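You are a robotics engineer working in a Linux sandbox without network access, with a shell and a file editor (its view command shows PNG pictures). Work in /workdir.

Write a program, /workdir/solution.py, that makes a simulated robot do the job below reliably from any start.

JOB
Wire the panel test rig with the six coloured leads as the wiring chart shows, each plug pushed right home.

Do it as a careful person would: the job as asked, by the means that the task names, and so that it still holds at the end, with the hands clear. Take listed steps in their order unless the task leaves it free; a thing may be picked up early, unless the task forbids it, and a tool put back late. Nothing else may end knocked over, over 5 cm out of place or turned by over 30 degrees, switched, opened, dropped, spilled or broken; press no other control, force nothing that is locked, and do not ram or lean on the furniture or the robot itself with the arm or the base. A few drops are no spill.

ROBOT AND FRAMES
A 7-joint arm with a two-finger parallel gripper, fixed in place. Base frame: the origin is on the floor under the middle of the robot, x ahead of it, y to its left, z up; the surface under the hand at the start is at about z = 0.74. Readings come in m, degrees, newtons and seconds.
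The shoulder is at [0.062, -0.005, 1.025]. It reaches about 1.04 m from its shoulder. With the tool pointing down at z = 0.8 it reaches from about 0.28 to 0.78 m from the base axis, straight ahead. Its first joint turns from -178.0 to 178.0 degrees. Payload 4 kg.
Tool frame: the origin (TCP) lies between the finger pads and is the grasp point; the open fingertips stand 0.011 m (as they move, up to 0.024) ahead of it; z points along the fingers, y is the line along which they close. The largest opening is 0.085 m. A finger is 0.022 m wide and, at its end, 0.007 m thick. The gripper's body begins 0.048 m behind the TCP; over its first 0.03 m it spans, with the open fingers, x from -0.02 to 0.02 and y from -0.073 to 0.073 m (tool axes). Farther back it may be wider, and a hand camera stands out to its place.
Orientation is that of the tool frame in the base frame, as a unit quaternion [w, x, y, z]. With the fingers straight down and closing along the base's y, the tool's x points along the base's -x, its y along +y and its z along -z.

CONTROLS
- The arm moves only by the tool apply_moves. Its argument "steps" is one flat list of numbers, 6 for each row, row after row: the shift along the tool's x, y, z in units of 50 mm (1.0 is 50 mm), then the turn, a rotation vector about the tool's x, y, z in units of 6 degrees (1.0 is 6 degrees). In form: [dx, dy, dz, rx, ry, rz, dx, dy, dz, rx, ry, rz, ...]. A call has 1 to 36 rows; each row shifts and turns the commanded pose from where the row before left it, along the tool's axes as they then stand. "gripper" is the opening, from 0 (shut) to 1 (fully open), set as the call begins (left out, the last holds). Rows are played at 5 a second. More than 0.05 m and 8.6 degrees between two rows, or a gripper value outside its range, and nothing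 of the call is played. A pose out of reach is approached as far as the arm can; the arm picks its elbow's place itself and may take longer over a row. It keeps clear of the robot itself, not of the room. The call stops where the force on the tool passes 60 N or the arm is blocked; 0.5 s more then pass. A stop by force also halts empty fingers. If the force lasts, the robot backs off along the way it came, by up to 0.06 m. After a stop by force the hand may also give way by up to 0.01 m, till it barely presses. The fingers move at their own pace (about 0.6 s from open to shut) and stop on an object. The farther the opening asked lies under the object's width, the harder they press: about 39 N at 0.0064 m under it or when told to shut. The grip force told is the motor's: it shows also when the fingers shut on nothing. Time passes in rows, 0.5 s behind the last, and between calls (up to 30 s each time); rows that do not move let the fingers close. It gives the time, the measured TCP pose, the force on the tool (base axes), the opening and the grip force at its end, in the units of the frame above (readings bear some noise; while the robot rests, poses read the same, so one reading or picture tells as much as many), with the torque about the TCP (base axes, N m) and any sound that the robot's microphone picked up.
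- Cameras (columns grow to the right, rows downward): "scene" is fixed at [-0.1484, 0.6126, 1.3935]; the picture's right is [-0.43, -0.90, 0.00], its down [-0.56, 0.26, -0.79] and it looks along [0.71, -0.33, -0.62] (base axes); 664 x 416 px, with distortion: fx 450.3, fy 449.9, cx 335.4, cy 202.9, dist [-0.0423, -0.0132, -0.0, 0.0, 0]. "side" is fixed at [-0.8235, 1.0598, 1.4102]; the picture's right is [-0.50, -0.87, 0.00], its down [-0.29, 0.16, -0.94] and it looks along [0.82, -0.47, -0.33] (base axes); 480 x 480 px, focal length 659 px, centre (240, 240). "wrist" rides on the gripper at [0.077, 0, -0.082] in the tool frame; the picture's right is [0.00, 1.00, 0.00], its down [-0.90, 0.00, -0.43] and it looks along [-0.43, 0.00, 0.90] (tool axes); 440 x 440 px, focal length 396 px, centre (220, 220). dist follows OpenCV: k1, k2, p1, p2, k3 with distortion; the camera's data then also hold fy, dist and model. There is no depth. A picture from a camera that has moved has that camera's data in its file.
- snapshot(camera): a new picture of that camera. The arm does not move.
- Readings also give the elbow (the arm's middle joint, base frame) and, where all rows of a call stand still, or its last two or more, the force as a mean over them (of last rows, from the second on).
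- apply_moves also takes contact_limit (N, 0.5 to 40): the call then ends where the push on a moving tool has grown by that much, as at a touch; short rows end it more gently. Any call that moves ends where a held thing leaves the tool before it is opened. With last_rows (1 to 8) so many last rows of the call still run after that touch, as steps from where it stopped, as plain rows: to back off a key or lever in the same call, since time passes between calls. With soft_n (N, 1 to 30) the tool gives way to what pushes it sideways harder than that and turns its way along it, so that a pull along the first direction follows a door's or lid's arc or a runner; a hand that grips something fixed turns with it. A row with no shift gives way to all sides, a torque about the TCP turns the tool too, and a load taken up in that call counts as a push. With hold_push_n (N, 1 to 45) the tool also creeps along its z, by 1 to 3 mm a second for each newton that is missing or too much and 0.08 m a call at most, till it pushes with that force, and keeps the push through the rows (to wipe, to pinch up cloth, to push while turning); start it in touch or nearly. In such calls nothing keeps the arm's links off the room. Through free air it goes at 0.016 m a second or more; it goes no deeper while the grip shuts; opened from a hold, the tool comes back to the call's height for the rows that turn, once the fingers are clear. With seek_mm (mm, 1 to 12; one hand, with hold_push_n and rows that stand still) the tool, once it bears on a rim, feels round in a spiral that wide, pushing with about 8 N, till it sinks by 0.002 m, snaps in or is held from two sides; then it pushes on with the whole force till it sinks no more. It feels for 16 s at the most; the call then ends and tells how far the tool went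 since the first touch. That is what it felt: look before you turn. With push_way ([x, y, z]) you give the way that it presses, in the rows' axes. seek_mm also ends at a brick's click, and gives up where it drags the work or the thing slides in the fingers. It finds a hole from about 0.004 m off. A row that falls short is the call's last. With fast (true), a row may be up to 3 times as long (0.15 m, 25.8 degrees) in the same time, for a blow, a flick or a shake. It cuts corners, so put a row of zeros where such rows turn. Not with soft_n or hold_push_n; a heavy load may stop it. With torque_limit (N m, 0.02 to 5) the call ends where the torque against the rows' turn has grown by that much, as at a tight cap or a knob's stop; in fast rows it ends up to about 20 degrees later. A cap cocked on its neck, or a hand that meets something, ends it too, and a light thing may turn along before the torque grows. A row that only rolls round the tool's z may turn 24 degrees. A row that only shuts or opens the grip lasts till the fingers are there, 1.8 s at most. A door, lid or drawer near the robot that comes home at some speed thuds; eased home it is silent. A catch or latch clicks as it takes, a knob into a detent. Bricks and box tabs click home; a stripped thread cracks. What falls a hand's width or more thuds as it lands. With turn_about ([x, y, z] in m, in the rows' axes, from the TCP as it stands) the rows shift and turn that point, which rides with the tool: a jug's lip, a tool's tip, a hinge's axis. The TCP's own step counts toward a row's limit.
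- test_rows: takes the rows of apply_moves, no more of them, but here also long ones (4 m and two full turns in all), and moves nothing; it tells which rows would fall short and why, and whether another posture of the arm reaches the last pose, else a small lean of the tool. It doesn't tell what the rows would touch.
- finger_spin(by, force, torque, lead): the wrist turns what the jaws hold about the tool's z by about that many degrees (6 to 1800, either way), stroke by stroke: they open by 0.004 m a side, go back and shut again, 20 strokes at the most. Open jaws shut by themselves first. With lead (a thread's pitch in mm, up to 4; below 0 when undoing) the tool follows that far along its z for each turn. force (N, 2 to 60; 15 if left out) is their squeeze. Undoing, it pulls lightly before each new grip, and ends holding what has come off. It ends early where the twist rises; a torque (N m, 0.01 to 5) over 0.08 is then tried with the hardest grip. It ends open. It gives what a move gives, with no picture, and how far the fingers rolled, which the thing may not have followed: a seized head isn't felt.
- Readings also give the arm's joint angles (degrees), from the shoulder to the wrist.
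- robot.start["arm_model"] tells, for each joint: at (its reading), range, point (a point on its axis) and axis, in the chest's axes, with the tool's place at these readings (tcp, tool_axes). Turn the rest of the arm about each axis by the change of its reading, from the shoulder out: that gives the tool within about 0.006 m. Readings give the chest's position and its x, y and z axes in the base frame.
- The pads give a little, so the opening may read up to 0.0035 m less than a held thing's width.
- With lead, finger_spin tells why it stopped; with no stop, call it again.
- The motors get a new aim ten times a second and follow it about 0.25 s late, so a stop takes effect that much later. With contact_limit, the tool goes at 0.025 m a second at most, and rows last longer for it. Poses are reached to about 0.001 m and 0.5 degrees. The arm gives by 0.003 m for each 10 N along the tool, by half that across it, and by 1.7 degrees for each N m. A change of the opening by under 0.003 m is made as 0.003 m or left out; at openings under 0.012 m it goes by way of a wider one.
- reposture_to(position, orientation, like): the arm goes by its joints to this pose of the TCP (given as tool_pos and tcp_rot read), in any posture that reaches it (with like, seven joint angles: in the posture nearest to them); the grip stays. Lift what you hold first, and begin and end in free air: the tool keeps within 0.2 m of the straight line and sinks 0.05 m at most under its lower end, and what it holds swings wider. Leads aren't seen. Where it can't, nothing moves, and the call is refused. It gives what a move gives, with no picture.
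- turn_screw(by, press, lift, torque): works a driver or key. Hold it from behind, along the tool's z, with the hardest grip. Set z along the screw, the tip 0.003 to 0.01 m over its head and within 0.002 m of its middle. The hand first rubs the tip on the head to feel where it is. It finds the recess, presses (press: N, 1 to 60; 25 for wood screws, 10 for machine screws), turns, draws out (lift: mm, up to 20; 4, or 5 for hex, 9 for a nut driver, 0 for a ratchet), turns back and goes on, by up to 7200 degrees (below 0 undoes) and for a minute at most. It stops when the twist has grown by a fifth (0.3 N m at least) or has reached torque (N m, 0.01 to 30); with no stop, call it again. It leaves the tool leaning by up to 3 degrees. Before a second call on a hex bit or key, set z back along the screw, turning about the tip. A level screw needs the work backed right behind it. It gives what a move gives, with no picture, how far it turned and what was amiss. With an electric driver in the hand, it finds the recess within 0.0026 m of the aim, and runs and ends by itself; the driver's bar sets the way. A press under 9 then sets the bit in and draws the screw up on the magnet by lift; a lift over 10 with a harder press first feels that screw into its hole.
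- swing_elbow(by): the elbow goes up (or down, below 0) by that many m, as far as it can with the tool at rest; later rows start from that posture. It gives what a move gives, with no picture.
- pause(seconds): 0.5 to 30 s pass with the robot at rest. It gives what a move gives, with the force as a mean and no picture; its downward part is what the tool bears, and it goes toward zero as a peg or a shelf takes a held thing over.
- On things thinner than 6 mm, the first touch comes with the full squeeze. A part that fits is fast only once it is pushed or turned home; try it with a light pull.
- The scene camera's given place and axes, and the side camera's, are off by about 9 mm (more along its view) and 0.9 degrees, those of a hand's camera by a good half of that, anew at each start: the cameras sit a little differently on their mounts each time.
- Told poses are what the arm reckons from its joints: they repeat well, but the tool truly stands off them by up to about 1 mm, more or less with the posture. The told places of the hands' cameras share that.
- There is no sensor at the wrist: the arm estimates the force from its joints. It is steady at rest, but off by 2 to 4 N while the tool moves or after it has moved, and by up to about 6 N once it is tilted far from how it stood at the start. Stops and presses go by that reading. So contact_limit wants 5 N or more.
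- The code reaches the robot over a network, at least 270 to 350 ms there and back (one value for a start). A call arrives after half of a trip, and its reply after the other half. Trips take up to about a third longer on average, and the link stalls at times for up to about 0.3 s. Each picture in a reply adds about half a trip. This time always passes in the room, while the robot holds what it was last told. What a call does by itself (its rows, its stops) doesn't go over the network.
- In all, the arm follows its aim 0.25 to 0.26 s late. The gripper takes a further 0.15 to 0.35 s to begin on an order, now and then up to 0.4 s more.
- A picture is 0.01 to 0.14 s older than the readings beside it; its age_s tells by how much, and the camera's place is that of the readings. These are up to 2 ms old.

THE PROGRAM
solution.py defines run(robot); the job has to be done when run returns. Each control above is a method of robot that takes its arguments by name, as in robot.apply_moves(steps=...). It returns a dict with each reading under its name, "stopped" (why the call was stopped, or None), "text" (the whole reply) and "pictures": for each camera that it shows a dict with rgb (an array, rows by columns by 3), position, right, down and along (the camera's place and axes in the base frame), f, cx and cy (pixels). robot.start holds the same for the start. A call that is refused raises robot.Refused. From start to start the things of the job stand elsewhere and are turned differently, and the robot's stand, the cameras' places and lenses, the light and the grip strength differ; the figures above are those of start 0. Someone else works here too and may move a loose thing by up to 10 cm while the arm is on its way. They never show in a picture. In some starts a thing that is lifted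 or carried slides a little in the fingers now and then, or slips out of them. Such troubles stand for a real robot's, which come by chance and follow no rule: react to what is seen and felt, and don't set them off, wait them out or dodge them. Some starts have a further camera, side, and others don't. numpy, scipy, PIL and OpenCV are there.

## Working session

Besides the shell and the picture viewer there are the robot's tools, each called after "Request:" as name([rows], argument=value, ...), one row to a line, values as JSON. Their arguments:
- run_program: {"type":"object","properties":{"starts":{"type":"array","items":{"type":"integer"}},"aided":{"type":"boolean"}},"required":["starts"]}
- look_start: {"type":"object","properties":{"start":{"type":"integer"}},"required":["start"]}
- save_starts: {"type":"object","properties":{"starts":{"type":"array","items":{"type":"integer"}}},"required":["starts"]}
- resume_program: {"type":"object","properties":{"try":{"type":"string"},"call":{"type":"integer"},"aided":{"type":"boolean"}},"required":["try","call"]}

Start 0 reads:
time_s: 0.0
tool_pos: [0.4715, 0.2427, 1.0865]
tcp_rot: [0.001, 0.001, 1.0, 0.0]
ft_force: [0.0, 0.0, 0.0]
ft_torque: [0.0, 0.0, 0.0]
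width: 0.0852
finger_force: 0.0
joint angles: [17.0, 24.6, -22.3, 69.5, 9.1, 87.5, 142.1]
elbow: [0.2269, 0.0451, 1.4079]
chest position: [-0.0001, 0.0001, 1.0249]
chest axes: [[1.0, 0.0, 0.0], [0.0, 1.0, 0.0], [0.0, 0.0, 1.0]]
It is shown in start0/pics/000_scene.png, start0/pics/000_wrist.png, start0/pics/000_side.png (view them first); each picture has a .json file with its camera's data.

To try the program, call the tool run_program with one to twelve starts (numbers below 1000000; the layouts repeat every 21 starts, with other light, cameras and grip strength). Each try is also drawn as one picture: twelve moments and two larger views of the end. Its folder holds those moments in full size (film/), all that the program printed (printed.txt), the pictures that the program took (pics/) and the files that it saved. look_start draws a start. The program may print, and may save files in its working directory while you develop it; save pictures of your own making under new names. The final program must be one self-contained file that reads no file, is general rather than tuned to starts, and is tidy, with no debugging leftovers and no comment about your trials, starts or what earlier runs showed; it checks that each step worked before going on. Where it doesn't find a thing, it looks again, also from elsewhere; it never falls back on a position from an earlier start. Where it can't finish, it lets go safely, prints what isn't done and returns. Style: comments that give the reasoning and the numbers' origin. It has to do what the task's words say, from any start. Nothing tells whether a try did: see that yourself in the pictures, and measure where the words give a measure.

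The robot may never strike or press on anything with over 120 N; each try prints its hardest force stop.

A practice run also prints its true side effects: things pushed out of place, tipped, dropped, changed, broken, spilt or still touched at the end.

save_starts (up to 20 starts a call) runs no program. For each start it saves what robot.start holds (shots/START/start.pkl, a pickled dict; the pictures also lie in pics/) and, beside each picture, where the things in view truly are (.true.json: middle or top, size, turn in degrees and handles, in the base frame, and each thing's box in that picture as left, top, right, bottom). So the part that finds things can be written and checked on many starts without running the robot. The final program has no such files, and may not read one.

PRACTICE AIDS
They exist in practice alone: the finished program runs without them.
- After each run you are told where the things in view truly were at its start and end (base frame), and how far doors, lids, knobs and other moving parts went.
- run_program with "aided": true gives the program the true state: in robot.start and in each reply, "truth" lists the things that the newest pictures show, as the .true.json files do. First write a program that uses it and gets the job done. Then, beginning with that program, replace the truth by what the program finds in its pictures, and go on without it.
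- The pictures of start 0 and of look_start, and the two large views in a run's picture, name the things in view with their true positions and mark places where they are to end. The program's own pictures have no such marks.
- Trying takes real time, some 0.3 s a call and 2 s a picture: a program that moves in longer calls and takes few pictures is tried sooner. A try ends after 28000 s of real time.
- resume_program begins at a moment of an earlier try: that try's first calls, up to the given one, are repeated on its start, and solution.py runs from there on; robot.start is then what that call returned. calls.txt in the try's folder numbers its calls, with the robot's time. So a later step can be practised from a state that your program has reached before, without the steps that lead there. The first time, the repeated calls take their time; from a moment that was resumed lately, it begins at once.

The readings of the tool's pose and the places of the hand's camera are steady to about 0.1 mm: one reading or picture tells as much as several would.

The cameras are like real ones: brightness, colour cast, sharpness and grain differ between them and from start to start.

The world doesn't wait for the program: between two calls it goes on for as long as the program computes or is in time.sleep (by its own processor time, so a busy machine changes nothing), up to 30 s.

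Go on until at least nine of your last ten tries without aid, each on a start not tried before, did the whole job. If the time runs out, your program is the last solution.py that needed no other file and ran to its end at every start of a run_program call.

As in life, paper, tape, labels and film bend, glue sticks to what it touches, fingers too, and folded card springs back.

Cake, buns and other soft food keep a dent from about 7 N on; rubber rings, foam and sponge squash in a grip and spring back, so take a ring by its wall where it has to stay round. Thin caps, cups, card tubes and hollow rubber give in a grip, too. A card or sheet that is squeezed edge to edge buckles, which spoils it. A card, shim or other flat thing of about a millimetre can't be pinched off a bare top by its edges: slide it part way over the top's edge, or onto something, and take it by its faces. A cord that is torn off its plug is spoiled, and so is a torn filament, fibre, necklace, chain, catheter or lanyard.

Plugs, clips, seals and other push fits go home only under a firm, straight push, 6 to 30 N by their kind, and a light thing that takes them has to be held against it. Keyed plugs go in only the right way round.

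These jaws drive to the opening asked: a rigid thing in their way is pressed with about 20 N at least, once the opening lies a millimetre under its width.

```bash
cd /workdir; ls -laR . | head -50; for f in start0/pics/*.json; do echo $f; cat $f; echo; done; nproc; free -g; python3 -c "import cv2,scipy,numpy,sys;print(cv2.__version__,scipy.__version__,numpy.__version__,sys.version)"
```

```text
.:
total 16
drwxr-xr-x  4 agent agent 4096 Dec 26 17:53 .
drwxr-xr-x 22 root  root  4096 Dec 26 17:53 ..
drwxr-xr-x  2 agent agent 4096 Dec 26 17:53 pics
drwxr-xr-x  3 agent agent 4096 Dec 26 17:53 start0

./pics:
total 8
drwxr-xr-x 2 agent agent 4096 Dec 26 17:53 .
drwxr-xr-x 4 agent agent 4096 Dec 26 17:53 ..

./start0:
total 12
drwxr-xr-x 3 agent agent 4096 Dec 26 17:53 .
drwxr-xr-x 4 agent agent 4096 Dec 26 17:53 ..
drwxr-xr-x 2 agent agent 4096 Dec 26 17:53 pics

./start0/pics:
total 1012
drwxr-xr-x 2 agent agent   4096 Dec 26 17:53 .
drwxr-xr-x 3 agent agent   4096 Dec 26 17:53 ..
-rw-r--r-- 1 agent agent    274 Jan  1  1970 000_scene.json
-rw-r--r-- 1 agent agent 355907 Jan  1  1970 000_scene.png
-rw-r--r-- 1 agent agent    199 Jan  1  1970 000_side.json
-rw-r--r-- 1 agent agent 356932 Jan  1  1970 000_side.png
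-rw-r--r-- 1 agent agent    197 Jan  1  1970 000_wrist.json
-rw-r--r-- 1 agent agent 296995 Jan  1  1970 000_wrist.png
start0/pics/000_scene.json
{"position": [-0.1484, 0.6126, 1.3935], "right": [-0.4259, -0.9048, 0.0], "down": [-0.5589, 0.2631, -0.7864], "along": [0.7115, -0.3349, -0.6177], "f": 450.3, "cx": 335.4, "cy": 202.9, "fy": 449.9, "dist": [-0.0423, -0.0132, -0.0, 0.0, 0], "model": "radial", "age_s": 0.081}
start0/pics/000_side.json
{"position": [-0.8235, 1.0598, 1.4102], "right": [-0.4968, -0.8679, 0.0], "down": [-0.2861, 0.1638, -0.9441], "along": [0.8194, -0.469, -0.3297], "f": 659.4, "cx": 240.0, "cy": 240.0, "age_s": 0.054}
start0/pics/000_wrist.json
{"position": [0.3946, 0.2422, 1.1666], "right": [0.0012, 1.0, -0.0001], "down": [0.9021, -0.0011, 0.4317], "along": [0.4317, -0.0006, -0.9021], "f": 396.0, "cx": 220.0, "cy": 220.0, "age_s": 0.035}
2
               total        used        free      shared  buff/cache   available
Mem:               3           0           3           0           0           3
Swap:              0           0           0
4.12.0 1.16.1 2.3.5 3.13.15 (main, Aug  5 2026, 12:25:43) [GCC 15.3.0]
```

View /workdir/start0/pics/000_scene.png

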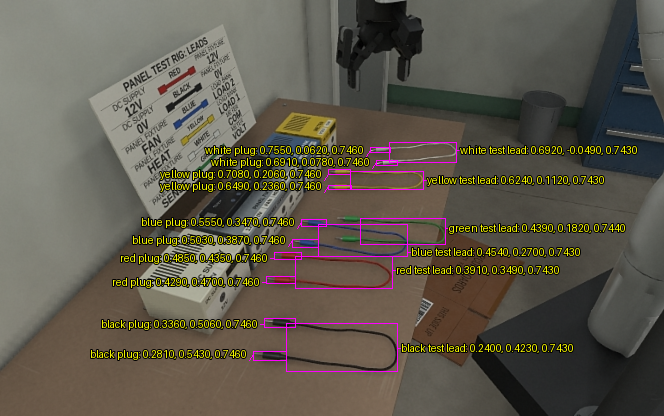

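View /workdir/start0/pics/000_wrist.png

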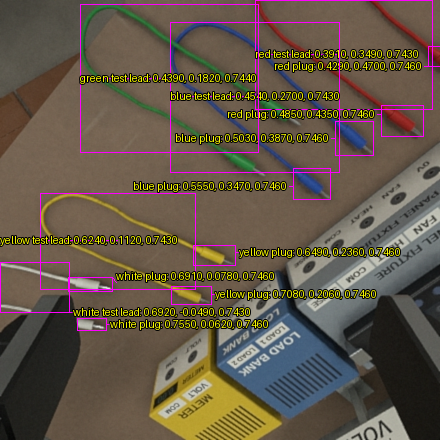

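View /workdir/start0/pics/000_side.png

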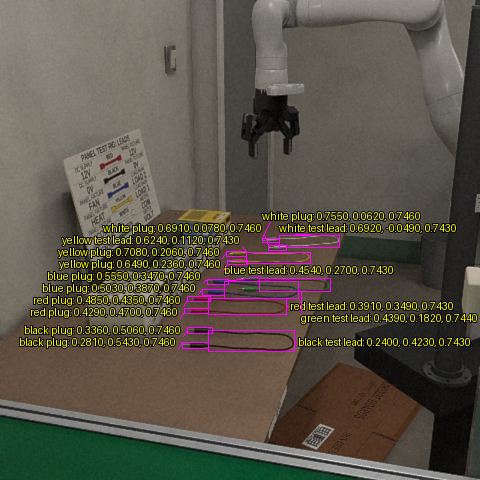

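Request:
save_starts(starts=[0,1,2,3,4,5,6,7,8,9,10,11,12,13,14,15,16,17,18,19])

```text
shots/0: start.pkl, pics/000_scene.true.json, pics/000_wrist.true.json, pics/000_side.true.json
shots/1: start.pkl, pics/000_scene.true.json, pics/000_wrist.true.json, pics/000_side.true.json
shots/2: start.pkl, pics/000_scene.true.json, pics/000_wrist.true.json, pics/000_side.true.json
shots/3: start.pkl, pics/000_scene.true.json, pics/000_wrist.true.json, pics/000_side.true.json
shots/4: start.pkl, pics/000_scene.true.json, pics/000_wrist.true.json, pics/000_side.true.json
shots/5: start.pkl, pics/000_scene.true.json, pics/000_wrist.true.json, pics/000_side.true.json
shots/6: start.pkl, pics/000_scene.true.json, pics/000_wrist.true.json, pics/000_side.true.json
shots/7: start.pkl, pics/000_scene.true.json, pics/000_wrist.true.json, pics/000_side.true.json
shots/8: start.pkl, pics/000_scene.true.json, pics/000_wrist.true.json, pics/000_side.true.json
shots/9: start.pkl, pics/000_scene.true.json, pics/000_wrist.true.json, pics/000_side.true.json
shots/10: start.pkl, pics/000_scene.true.json, pics/000_wrist.true.json, pics/000_side.true.json
shots/11: start.pkl, pics/000_scene.true.json, pics/000_wrist.true.json, pics/000_side.true.json
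shots/12: start.pkl, pics/000_scene.true.json, pics/000_wrist.true.json, pics/000_side.true.json
shots/13: start.pkl, pics/000_scene.true.json, pics/000_wrist.true.json, pics/000_side.true.json
shots/14: start.pkl, pics/000_scene.true.json, pics/000_wrist.true.json, pics/000_side.true.json
shots/15: start.pkl, pics/000_scene.true.json, pics/000_wrist.true.json, pics/000_side.true.json
shots/16: start.pkl, pics/000_scene.true.json, pics/000_wrist.true.json, pics/000_side.true.json
shots/17: start.pkl, pics/000_scene.true.json, pics/000_wrist.true.json, pics/000_side.true.json
shots/18: start.pkl, pics/000_scene.true.json, pics/000_wrist.true.json, pics/000_side.true.json
shots/19: start.pkl, pics/000_scene.true.json, pics/000_wrist.true.json, pics/000_side.true.json
```

```bash
cd /workdir; ls -R shots/0 shots/1; python3 -c "
import pickle,json
d=pickle.load(open('shots/0/start.pkl','rb'))
for k,v in d.items():
    if k=='pictures':
        for c,p in v.items(): print(c,{a:(b if a!='rgb' else b.shape) for a,b in p.items()})
    else: print(k,v)
"; cat shots/0/pics/000_scene.true.json; echo; cat shots/0/pics/000_wrist.true.json
```

```text
shots/0:
pics
start.pkl

shots/0/pics:
000_scene.json
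000_scene.png
000_scene.true.json
000_side.json
000_side.png
000_side.true.json
000_wrist.json
000_wrist.png
000_wrist.true.json

shots/1:
pics
start.pkl

shots/1/pics:
000_scene.json
000_scene.png
000_scene.true.json
000_side.json
000_side.png
000_side.true.json
000_wrist.json
000_wrist.png
000_wrist.true.json
stopped None
text time_s: 0.0
tool_pos: [0.4715, 0.2427, 1.0865]
tcp_rot: [0.001, 0.001, 1.0, 0.0]
ft_force: [0.0, 0.0, 0.0]
ft_torque: [0.0, 0.0, 0.0]
width: 0.0852
finger_force: 0.0
joint angles: [17.0, 24.6, -22.3, 69.5, 9.1, 87.5, 142.1]
elbow: [0.2269, 0.0451, 1.4079]
chest position: [-0.0001, 0.0001, 1.0249]
chest axes: [[1.0, 0.0, 0.0], [0.0, 1.0, 0.0], [0.0, 0.0, 1.0]]
time_s 0.0
tool_pos [0.4715, 0.2427, 1.0865]
tcp_rot [0.001, 0.001, 1.0, 0.0]
ft_force [0.0, 0.0, 0.0]
ft_torque [0.0, 0.0, 0.0]
width 0.0852
finger_force 0.0
joint angles [17.0, 24.6, -22.3, 69.5, 9.1, 87.5, 142.1]
elbow [0.2269, 0.0451, 1.4079]
chest position [-0.0001, 0.0001, 1.0249]
chest axes [[1.0, 0.0, 0.0], [0.0, 1.0, 0.0], [0.0, 0.0, 1.0]]
scene {'position': array([-0.1484,  0.6126,  1.3935]), 'right': array([-0.4259, -0.9048,  0.    ]), 'down': array([-0.5589,  0.2631, -0.7864]), 'along': array([ 0.7115, -0.3349, -0.6177]), 'f': 450.3, 'cx': 335.4, 'cy': 202.9, 'fy': 449.9, 'dist': array([-0.0423, -0.0132, -0.    ,  0.    ,  0.    ]), 'model': 'radial', 'age_s': 0.081, 'rgb': (416, 664, 3)}
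wrist {'position': array([0.3946, 0.2422, 1.1666]), 'right': array([ 1.2e-03,  1.0e+00, -1.0e-04]), 'down': array([ 0.9021, -0.0011,  0.4317]), 'along': array([ 4.317e-01, -6.000e-04, -9.021e-01]), 'f': 396.0, 'cx': 220.0, 'cy': 220.0, 'age_s': 0.035, 'rgb': (440, 440, 3)}
side {'position': array([-0.8235,  1.0598,  1.4102]), 'right': array([-0.4968, -0.8679,  0.    ]), 'down': array([-0.2861,  0.1638, -0.9441]), 'along': array([ 0.8194, -0.469 , -0.3297]), 'f': 659.4, 'cx': 240.0, 'cy': 240.0, 'age_s': 0.054, 'rgb': (480, 480, 3)}
arm_model {'at': [16.96, 24.59, -22.25, 69.54, 9.09, 87.48, 142.11], 'range': [[-175.0, 175.0], [-126.0, 126.0], [-175.0, 175.0], [2.0, 145.0], [-175.0, 175.0], [-117.0, 117.0], [-175.0, 175.0]], 'point': [[0.06, 0.0, -0.1284], [0.0616, -0.0051, 0.0], [0.1471, 0.0143, 0.1913], [0.2271, 0.0448, 0.3836], [0.3878, 0.1774, 0.3757], [0.4714, 0.2423, 0.3711], [0.4715, 0.2425, 0.2037]], 'axis': [[0.0, 0.0, 1.0], [-0.2918, 0.9565, 0.0], [-0.398, -0.1214, -0.9093], [-0.5994, 0.7848, 0.1576], [-0.7898, -0.6119, 0.043], [-0.6125, 0.7905, -0.0003], [-0.001, -0.0004, 1.0]], 'slides': [False, False, False, False, False, False, False], 'tcp': [0.4716, 0.2426, 0.0616], 'tool_axes': [[-1.0, 0.0022, -0.001], [0.0022, 1.0, 0.0004], [0.001, 0.0004, -1.0]]}
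{"time_s": 0.0, "things": [{"name": "red test lead", "centre": [0.391, 0.349, 0.743], "corners": [[0.333, 0.294, 0.742], [0.363, 0.274, 0.742], [0.471, 0.413, 0.746], [0.415, 0.448, 0.746]], "top_z": 0.746, "box": [295, 256, 392, 288]}, {"name": "red plug", "centre": [0.429, 0.47, 0.746], "size": [0.012, 0.012, 0.055], "yaw": -32.0, "tilt": 90, "foot_top_z": [0.74, 0.752], "box": [266, 276, 295, 283]}, {"name": "red plug", "centre": [0.485, 0.435, 0.746], "size": [0.012, 0.012, 0.055], "yaw": -32.0, "tilt": 90, "foot_top_z": [0.74, 0.752], "box": [274, 252, 301, 259]}, {"name": "black test lead", "centre": [0.24, 0.423, 0.743], "corners": [[0.178, 0.375, 0.742], [0.223, 0.351, 0.742], [0.322, 0.485, 0.746], [0.267, 0.522, 0.746]], "top_z": 0.746, "box": [286, 323, 397, 371]}, {"name": "black plug", "centre": [0.281, 0.543, 0.746], "size": [0.012, 0.012, 0.055], "yaw": -34.0, "tilt": 90, "foot_top_z": [0.74, 0.752], "box": [253, 351, 286, 360]}, {"name": "black plug", "centre": [0.336, 0.506, 0.746], "size": [0.012, 0.012, 0.055], "yaw": -34.0, "tilt": 90, "foot_top_z": [0.74, 0.752], "box": [264, 318, 295, 327]}, {"name": "blue test lead", "centre": [0.454, 0.27, 0.743], "corners": [[0.393, 0.223, 0.742], [0.428, 0.195, 0.742], [0.539, 0.326, 0.746], [0.487, 0.367, 0.746]], "top_z": 0.746, "box": [318, 224, 407, 256]}, {"name": "blue plug", "centre": [0.503, 0.387, 0.746], "size": [0.012, 0.012, 0.055], "yaw": -38.0, "tilt": 90, "foot_top_z": [0.74, 0.752], "box": [292, 239, 318, 247]}, {"name": "blue plug", "centre": [0.555, 0.347, 0.746], "size": [0.012, 0.012, 0.055], "yaw": -38.0, "tilt": 90, "foot_top_z": [0.74, 0.752], "box": [301, 219, 326, 226]}, {"name": "yellow test lead", "centre": [0.624, 0.112, 0.743], "corners": [[0.571, 0.062, 0.742], [0.612, 0.033, 0.742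], [0.697, 0.184, 0.746], [0.638, 0.213, 0.746]], "top_z": 0.746, "box": [350, 171, 423, 189]}, {"name": "yellow plug", "centre": [0.649, 0.236, 0.746], "size": [0.012, 0.012, 0.055], "yaw": -27.0, "tilt": 90, "foot_top_z": [0.74, 0.752], "box": [328, 185, 351, 189]}, {"name": "yellow plug", "centre": [0.708, 0.206, 0.746], "size": [0.012, 0.012, 0.055], "yaw": -27.0, "tilt": 90, "foot_top_z": [0.74, 0.752], "box": [328, 169, 350, 174]}, {"name": "white test lead", "centre": [0.692, -0.049, 0.743], "corners": [[0.65, -0.114, 0.742], [0.701, -0.123, 0.742], [0.749, 0.037, 0.746], [0.685, 0.054, 0.746]], "top_z": 0.746, "box": [389, 142, 456, 162]}, {"name": "white plug", "centre": [0.691, 0.078, 0.746], "size": [0.012, 0.012, 0.055], "yaw": -15.0, "tilt": 90, "foot_top_z": [0.74, 0.752], "box": [376, 160, 397, 165]}, {"name": "white plug", "centre": [0.755, 0.062, 0.746], "size": [0.012, 0.012, 0.055], "yaw": -15.0, "tilt": 90, "foot_top_z": [0.74, 0.752], "box": [370, 147, 390, 152]}, {"name": "green test lead", "centre": [0.439, 0.182, 0.744], "corners": [[0.38, 0.131, 0.744], [0.426, 0.108, 0.742], [0.517, 0.248, 0.746], [0.461, 0.282, 0.746]], "top_z": 0.746, "box": [360, 218, 445, 244]}]}
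{"time_s": 0.0, "things": [{"name": "red test lead", "centre": [0.391, 0.349, 0.743], "corners": [[0.333, 0.294, 0.742], [0.363, 0.274, 0.742], [0.471, 0.413, 0.746], [0.415, 0.448, 0.746]], "top_z": 0.746, "box": [255, 0, 432, 109]}, {"name": "red plug", "centre": [0.429, 0.47, 0.746], "size": [0.012, 0.012, 0.055], "yaw": -32.0, "tilt": 90, "foot_top_z": [0.74, 0.752], "box": [428, 46, 440, 66]}, {"name": "red plug", "centre": [0.485, 0.435, 0.746], "size": [0.012, 0.012, 0.055], "yaw": -32.0, "tilt": 90, "foot_top_z": [0.74, 0.752], "box": [381, 105, 423, 136]}, {"name": "black test lead", "centre": [0.24, 0.423, 0.743], "corners": [[0.178, 0.375, 0.742], [0.223, 0.351, 0.742], [0.322, 0.485, 0.746], [0.267, 0.522, 0.746]], "top_z": 0.746}, {"name": "black plug", "centre": [0.281, 0.543, 0.746], "size": [0.012, 0.012, 0.055], "yaw": -34.0, "tilt": 90, "foot_top_z": [0.74, 0.752]}, {"name": "black plug", "centre": [0.336, 0.506, 0.746], "size": [0.012, 0.012, 0.055], "yaw": -34.0, "tilt": 90, "foot_top_z": [0.74, 0.752]}, {"name": "blue test lead", "centre": [0.454, 0.27, 0.743], "corners": [[0.393, 0.223, 0.742], [0.428, 0.195, 0.742], [0.539, 0.326, 0.746], [0.487, 0.367, 0.746]], "top_z": 0.746, "box": [170, 22, 339, 172]}, {"name": "blue plug", "centre": [0.503, 0.387, 0.746], "size": [0.012, 0.012, 0.055], "yaw": -38.0, "tilt": 90, "foot_top_z": [0.74, 0.752], "box": [335, 121, 373, 155]}, {"name": "blue plug", "centre": [0.555, 0.347, 0.746], "size": [0.012, 0.012, 0.055], "yaw": -38.0, "tilt": 90, "foot_top_z": [0.74, 0.752], "box": [293, 168, 330, 199]}, {"name": "yellow test lead", "centre": [0.624, 0.112, 0.743], "corners": [[0.571, 0.062, 0.742], [0.612, 0.033, 0.742], [0.697, 0.184, 0.746], [0.638, 0.213, 0.746]], "top_z": 0.746, "box": [40, 193, 195, 289]},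 {"name": "yellow plug", "centre": [0.649, 0.236, 0.746], "size": [0.012, 0.012, 0.055], "yaw": -27.0, "tilt": 90, "foot_top_z": [0.74, 0.752], "box": [193, 245, 235, 265]}, {"name": "yellow plug", "centre": [0.708, 0.206, 0.746], "size": [0.012, 0.012, 0.055], "yaw": -27.0, "tilt": 90, "foot_top_z": [0.74, 0.752], "box": [171, 286, 211, 304]}, {"name": "white test lead", "centre": [0.692, -0.049, 0.743], "corners": [[0.65, -0.114, 0.742], [0.701, -0.123, 0.742], [0.749, 0.037, 0.746], [0.685, 0.054, 0.746]], "top_z": 0.746, "box": [0, 262, 69, 312]}, {"name": "white plug", "centre": [0.691, 0.078, 0.746], "size": [0.012, 0.012, 0.055], "yaw": -15.0, "tilt": 90, "foot_top_z": [0.74, 0.752], "box": [68, 277, 112, 291]}, {"name": "white plug", "centre": [0.755, 0.062, 0.746], "size": [0.012, 0.012, 0.055], "yaw": -15.0, "tilt": 90, "foot_top_z": [0.74, 0.752], "box": [77, 318, 106, 330]}, {"name": "green test lead", "centre": [0.439, 0.182, 0.744], "corners": [[0.38, 0.131, 0.744], [0.426, 0.108, 0.742], [0.517, 0.248, 0.746], [0.461, 0.282, 0.746]], "top_z": 0.746, "box": [80, 4, 258, 152]}]}
```

Request:
save_starts(starts=[20,21,22,23,24,25,26,27,28,29,30,31,32,33,34,35,36,37,38,39])

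```text
shots/20: start.pkl, pics/000_scene.true.json, pics/000_wrist.true.json, pics/000_side.true.json
shots/21: start.pkl, pics/000_scene.true.json, pics/000_wrist.true.json, pics/000_side.true.json
shots/22: start.pkl, pics/000_scene.true.json, pics/000_wrist.true.json, pics/000_side.true.json
shots/23: start.pkl, pics/000_scene.true.json, pics/000_wrist.true.json, pics/000_side.true.json
shots/24: start.pkl, pics/000_scene.true.json, pics/000_wrist.true.json, pics/000_side.true.json
shots/25: start.pkl, pics/000_scene.true.json, pics/000_wrist.true.json, pics/000_side.true.json
shots/26: start.pkl, pics/000_scene.true.json, pics/000_wrist.true.json, pics/000_side.true.json
shots/27: start.pkl, pics/000_scene.true.json, pics/000_wrist.true.json, pics/000_side.true.json
shots/28: start.pkl, pics/000_scene.true.json, pics/000_wrist.true.json, pics/000_side.true.json
shots/29: start.pkl, pics/000_scene.true.json, pics/000_wrist.true.json, pics/000_side.true.json
shots/30: start.pkl, pics/000_scene.true.json, pics/000_wrist.true.json, pics/000_side.true.json
shots/31: start.pkl, pics/000_scene.true.json, pics/000_wrist.true.json, pics/000_side.true.json
shots/32: start.pkl, pics/000_scene.true.json, pics/000_wrist.true.json, pics/000_side.true.json
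shots/33: start.pkl, pics/000_scene.true.json, pics/000_wrist.true.json, pics/000_side.true.json
shots/34: start.pkl, pics/000_scene.true.json, pics/000_wrist.true.json, pics/000_side.true.json
shots/35: start.pkl, pics/000_scene.true.json, pics/000_wrist.true.json, pics/000_side.true.json
shots/36: start.pkl, pics/000_scene.true.json, pics/000_wrist.true.json, pics/000_side.true.json
shots/37: start.pkl, pics/000_scene.true.json, pics/000_wrist.true.json, pics/000_side.true.json
shots/38: start.pkl, pics/000_scene.true.json, pics/000_wrist.true.json, pics/000_side.true.json
shots/39: start.pkl, pics/000_scene.true.json, pics/000_wrist.true.json, pics/000_side.true.json
```

```bash
cd /workdir; mkdir -p v dev; cat > dev/mont.py <<'E'
import pickle,sys,numpy as np,cv2
def L(s): return pickle.load(open(f'/workdir/shots/{s}/start.pkl','rb'))
if __name__=='__main__':
    for g in range(0,21,6):
        ims=[]
        for s in range(g,g+6):
            im=L(s)['pictures']['scene']['rgb'][:,:,::-1].copy()
            cv2.putText(im,str(s),(5,25),0,0.8,(0,255,255),2)
            ims.append(im)
        print([i.shape for i in ims])
        H=max(i.shape[0] for i in ims);W=max(i.shape[1] for i in ims)
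        ims=[cv2.copyMakeBorder(i,0,H-i.shape[0],0,W-i.shape[1],0) for i in ims]
        cv2.imwrite(f'/workdir/v/scene{g}.png',np.vstack([np.hstack(ims[i:i+2]) for i in (0,2,4)]))
    for s in range(40):
        d=L(s);print(s,d['tool_pos'],d['tcp_rot'],list(d['pictures']),d['pictures']['scene']['position'],d['pictures']['wrist']['f'],d['pictures']['wrist']['rgb'].shape,d['chest position'],d['joint angles'])
E
python3 dev/mont.py
```

```text
[(416, 664, 3), (416, 664, 3), (416, 664, 3), (416, 664, 3), (416, 664, 3), (416, 664, 3)]
[(416, 664, 3), (416, 664, 3), (416, 664, 3), (416, 664, 3), (416, 664, 3), (416, 664, 3)]
[(416, 664, 3), (416, 664, 3), (416, 664, 3), (416, 664, 3), (416, 664, 3), (416, 664, 3)]
[(416, 664, 3), (416, 664, 3), (416, 664, 3), (416, 664, 3), (416, 664, 3), (416, 664, 3)]
0 [0.4715, 0.2427, 1.0865] [0.001, 0.001, 1.0, 0.0] ['scene', 'wrist', 'side'] [-0.1484  0.6126  1.3935] 396.0 (440, 440, 3) [-0.0001, 0.0001, 1.0249] [17.0, 24.6, -22.3, 69.5, 9.1, 87.5, 142.1]
1 [0.1084, 0.3599, 1.0974] [0.0, -0.001, 1.0, -0.001] ['scene', 'wrist', 'side'] [-0.2559  0.7527  1.2451] 396.0 (440, 440, 3) [0.0001, 0.0, 1.0248] [80.7, 7.0, -1.6, 89.5, 0.2, 83.6, 97.7]
2 [0.4628, -0.1486, 1.0969] [0.0, 0.0, 1.0, 0.0] ['scene', 'wrist', 'side'] [-0.0305  0.4782  1.0668] 396.0 (440, 440, 3) [-0.0001, 0.0001, 1.0249] [1.6, 16.8, 31.1, 79.1, -8.6, 86.4, -151.0]
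3 [0.1923, 0.4174, 1.0821] [0.0, 0.0, 1.0, 0.0] ['scene', 'wrist', 'side'] [ 0.5892 -0.4673  1.3832] 396.0 (440, 440, 3) [-0.0, 0.0, 1.025] [72.5, 17.3, 0.4, 79.0, -0.1, 83.7, 107.9]
4 [0.4601, -0.0108, 1.0548] [0.001, 0.001, 1.0, 0.0] ['scene', 'wrist', 'side'] [ 0.6748 -0.5113  1.3793] 396.0 (440, 440, 3) [-0.0001, 0.0, 1.0248] [125.3, -43.9, 80.9, 91.7, 43.4, 95.0, 136.8]
5 [0.4573, -0.0484, 1.1224] [0.0, 0.0, 1.0, 0.0] ['scene', 'wrist', 'side'] [-0.2749  0.4517  1.163 ] 396.0 (440, 440, 3) [0.0, 0.0, 1.025] [13.4, 12.0, 26.8, 79.9, -5.4, 89.4, -167.1]
6 [0.4437, -0.1748, 1.0523] [0.001, 0.0, 1.0, -0.001] ['scene', 'wrist', 'side'] [ 0.8528 -0.4497  1.4343] 396.0 (440, 440, 3) [0.0, 0.0, 1.0247] [6.4, 18.1, 42.9, 87.8, -12.4, 78.9, -142.5]
7 [0.4565, 0.0556, 1.0374] [0.0, 0.0, 1.0, -0.001] ['scene', 'wrist', 'side'] [ 0.712  -0.5838  1.1269] 396.0 (440, 440, 3) [-0.0, -0.0, 1.0248] [-35.7, 25.1, -64.1, 91.1, 22.9, 78.3, 149.0]
8 [0.3762, -0.0111, 1.1297] [0.0, 0.0, 1.0, 0.0] ['scene', 'wrist', 'side'] [0.341  0.0673 1.7517] 396.0 (440, 440, 3) [0.0, 0.0001, 1.0247] [-114.4, -27.0, -72.8, 89.5, -25.9, 98.2, -140.4]
9 [0.4503, 0.3045, 1.0314] [0.0, 0.0, 1.0, 0.001] ['scene', 'wrist', 'side'] [-0.1822  0.6906  1.1769] 396.0 (440, 440, 3) [-0.0001, 0.0, 1.0247] [32.9, 26.6, -8.1, 74.7, 3.7, 78.8, 139.2]
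10 [0.4583, 0.2918, 1.065] [0.0, 0.0, 1.0, 0.001] ['scene', 'wrist', 'side'] [-0.1436  0.4581  1.4928] 396.0 (440, 440, 3) [-0.0002, -0.0, 1.0248] [28.1, 26.2, -13.4, 69.7, 5.8, 84.6, 139.3]
11 [0.2791, -0.3655, 1.0862] [0.0, 0.0, 1.0, 0.0] ['scene', 'wrist', 'side'] [-0.0455  0.5517  1.1081] 396.0 (440, 440, 3) [0.0001, 0.0, 1.0249] [-56.5, 15.6, 3.7, 80.7, -1.0, 83.8, -119.8]
12 [0.2903, 0.3567, 1.0378] [0.0, 0.0, 1.0, 0.0] ['scene', 'wrist', 'side'] [ 0.5992 -0.3845  1.417 ] 396.0 (440, 440, 3) [0.0, -0.0, 1.0248] [55.3, 16.7, -2.2, 88.1, 0.7, 75.1, 122.4]
13 [0.4483, 0.3071, 1.0476] [0.0, 0.0, 1.0, 0.0] ['scene', 'wrist', 'side'] [-0.1988  0.6457  1.2209] 396.0 (440, 440, 3) [0.0001, 0.0, 1.0249] [33.8, 26.3, -7.2, 72.3, 3.2, 81.6, 139.2]
14 [0.4549, 0.0669, 1.102] [0.0, 0.0, 1.0, 0.0] ['scene', 'wrist', 'side'] [ 0.1021 -1.0211  1.2861] 396.0 (440, 440, 3) [0.0, 0.0001, 1.0247] [-33.0, 21.9, -63.0, 81.2, 19.5, 88.6, 151.2]
15 [0.4341, 0.1535, 1.0414] [0.0, -0.001, 1.0, 0.0] ['scene', 'wrist', 'side'] [ 0.1512 -0.9399  1.2966] 396.0 (440, 440, 3) [-0.0001, 0.0001, 1.0248] [-15.4, 21.3, -53.0, 90.1, 17.4, 77.2, 140.5]
16 [0.4567, 0.0532, 1.1178] [0.0, 0.0, 1.0, 0.0] ['scene', 'wrist', 'side'] [-0.2412  0.4466  1.3572] 396.0 (440, 440, 3) [-0.0, -0.0, 1.0249] [-40.1, 32.5, -85.7, 78.4, 32.8, 97.4, 140.0]
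17 [0.2747, 0.3688, 1.0777] [0.0, 0.0, 1.0, 0.0] ['scene', 'wrist', 'side'] [-0.2556  0.4093  1.3662] 396.0 (440, 440, 3) [-0.0, -0.0001, 1.0249] [58.3, 16.0, -1.8, 81.8, 0.5, 82.3, 119.9]
18 [0.2104, 0.312, 1.1297] [0.0, 0.0, 1.0, 0.0] ['scene', 'wrist', 'side'] [ 0.7121 -0.4535  1.3709] 396.0 (440, 440, 3) [-0.0001, 0.0001, 1.0249] [63.4, 4.4, -0.7, 86.5, 0.0, 89.1, 115.9]
19 [0.4316, 0.159, 1.0717] [0.0, 0.0, 1.0, 0.0] ['scene', 'wrist', 'side'] [-0.3445  0.483   1.0925] 396.0 (440, 440, 3) [0.0, 0.0001, 1.0248] [-15.4, 20.7, -54.9, 85.6, 17.0, 82.5, 140.1]
20 [0.3082, 0.3408, 1.1022] [0.0, 0.0, 1.0, 0.001] ['scene', 'wrist', 'side'] [ 0.8517 -0.4136  1.3707] 396.0 (440, 440, 3) [0.0002, 0.0001, 1.0247] [58.4, 14.7, 6.4, 79.0, -1.7, 86.3, 127.9]
21 [0.2773, 0.367, 1.0729] [0.0, 0.001, 1.0, -0.001] ['scene', 'wrist', 'side'] [ 0.9413 -0.3912  1.2812] 396.0 (440, 440, 3) [-0.0001, 0.0001, 1.0247] [57.9, 16.0, -1.7, 82.5, 0.5, 81.5, 120.3]
22 [0.1041, 0.3609, 1.0932] [0.001, -0.003, 1.0, -0.001] ['scene', 'wrist', 'side'] [ 0.8108 -0.3031  1.4229] 396.0 (440, 440, 3) [-0.0001, -0.0, 1.0249] [82.8, 7.1, -0.1, 90.1, 0.1, 82.8, 97.4]
23 [0.4577, -0.0457, 1.1074] [0.001, -0.001, 1.0, 0.0] ['scene', 'wrist', 'side'] [0.0759 0.5318 1.0731] 396.0 (440, 440, 3) [-0.0, 0.0, 1.0248] [-138.6, -37.7, -82.4, 80.3, -38.4, 102.3, -131.4]
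24 [0.436, 0.1459, 1.0598] [0.0, 0.0, 1.0, 0.0] ['scene', 'wrist', 'side'] [-0.2261  0.5081  1.4258] 396.0 (440, 440, 3) [0.0, 0.0, 1.0248] [-17.0, 20.6, -53.8, 87.5, 16.8, 80.3, 142.2]
25 [0.3388, 0.1641, 1.1354] [0.0, 0.0, 1.0, 0.0] ['scene', 'wrist', 'side'] [ 0.7363 -0.4542  1.4392] 396.0 (440, 440, 3) [0.0002, -0.0001, 1.0249] [21.0, 1.5, -9.5, 88.6, 0.2, 89.9, 149.5]
26 [0.3311, 0.1792, 1.1255] [0.001, 0.0, 1.0, 0.0] ['scene', 'wrist', 'side'] [ 0.6442 -0.6586  1.089 ] 396.0 (440, 440, 3) [0.0002, 0.0001, 1.025] [24.1, 1.7, -9.5, 90.2, 0.3, 88.1, 146.4]
27 [0.4585, -0.039, 1.109] [0.0, -0.001, 1.0, 0.0] ['scene', 'wrist', 'side'] [-0.2954  0.3503  1.0881] 396.0 (440, 440, 3) [-0.0001, 0.0001, 1.0248] [-137.6, -37.3, -82.9, 80.0, -38.0, 102.1, -132.8]
28 [0.4583, -0.0412, 1.108] [0.001, -0.001, 1.0, 0.0] ['scene', 'wrist', 'side'] [-0.2416  0.5396  1.2742] 396.0 (440, 440, 3) [0.0001, -0.0001, 1.0248] [-137.9, -37.6, -82.5, 80.2, -38.4, 102.3, -132.1]
29 [0.4521, 0.0847, 1.0385] [0.0, -0.001, 1.0, 0.0] ['scene', 'wrist', 'side'] [-0.3198  0.3044  1.1131] 396.0 (440, 440, 3) [0.0001, 0.0, 1.0247] [-31.6, 25.2, -64.3, 90.9, 23.1, 78.5, 144.8]
30 [0.4528, 0.0808, 1.1077] [0.0, 0.0, 1.0, 0.0] ['scene', 'wrist', 'side'] [-0.165   0.563   1.3649] 396.0 (440, 440, 3) [0.0002, -0.0001, 1.0249] [-32.6, 23.6, -67.6, 80.1, 21.7, 90.4, 147.0]
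31 [0.4487, 0.1118, 1.1365] [0.001, 0.0, 1.0, 0.001] ['scene', 'wrist', 'side'] [-0.0649  0.5058  1.5586] 396.0 (440, 440, 3) [-0.0001, -0.0, 1.0248] [-16.2, 17.2, -46.0, 74.8, 12.3, 92.9, 152.2]
32 [0.3585, -0.288, 1.0305] [0.0, 0.0, 1.0, -0.001] ['scene', 'wrist', 'side'] [0.1344 0.62   1.1784] 396.0 (440, 440, 3) [0.0001, -0.0001, 1.0247] [-38.6, 15.5, 7.2, 91.2, -2.0, 73.3, -133.8]
33 [0.4456, 0.3112, 1.0784] [0.0, 0.0, 1.0, 0.001] ['scene', 'wrist', 'side'] [-0.2128  0.3966  1.4738] 396.0 (440, 440, 3) [0.0001, 0.0001, 1.0247] [35.8, 25.7, -5.0, 67.4, 2.1, 86.9, 139.6]
34 [0.4379, -0.0003, 1.0785] [0.001, 0.001, 1.0, 0.0] ['scene', 'wrist', 'side'] [-0.1914  0.296   1.4714] 396.0 (440, 440, 3) [-0.0001, 0.0001, 1.0247] [122.1, -37.9, 80.5, 91.9, 37.4, 94.2, 139.2]
35 [0.2984, -0.3528, 1.0323] [-0.001, -0.001, 1.0, 0.001] ['scene', 'wrist', 'side'] [ 0.3061 -0.2916  1.8078] 396.0 (440, 440, 3) [-0.0, -0.0001, 1.0248] [-55.7, 17.1, 0.6, 88.7, -0.2, 74.3, -123.6]
36 [0.4597, 0.0049, 1.0444] [0.0, 0.0, 1.0, 0.0] ['scene', 'wrist', 'side'] [0.1066 0.5324 1.3669] 396.0 (440, 440, 3) [0.0001, -0.0, 1.0248] [-47.7, 45.8, -97.0, 90.1, 45.6, 94.9, 132.7]
37 [0.4505, 0.0246, 1.1022] [0.0, 0.002, 1.0, 0.0] ['scene', 'wrist', 'side'] [-0.1629  0.4113  1.4822] 396.0 (440, 440, 3) [0.0, -0.0, 1.025] [-46.5, 31.9, -86.0, 82.6, 32.0, 94.2, 143.6]
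38 [0.2054, 0.3722, 1.0653] [0.0, 0.0, 1.0, 0.0] ['scene', 'wrist', 'side'] [ 0.5687 -0.5793  1.4057] 396.0 (440, 440, 3) [0.0001, 0.0, 1.0249] [67.6, 12.5, -1.1, 88.6, 0.2, 78.8, 111.3]
39 [0.3104, 0.3392, 1.0505] [0.0, 0.001, 1.0, 0.0] ['scene', 'wrist', 'side'] [-0.2219  0.5313  1.4144] 396.0 (440, 440, 3) [0.0001, -0.0002, 1.0247] [52.8, 15.9, -0.7, 86.8, 0.2, 77.3, 126.4]
```

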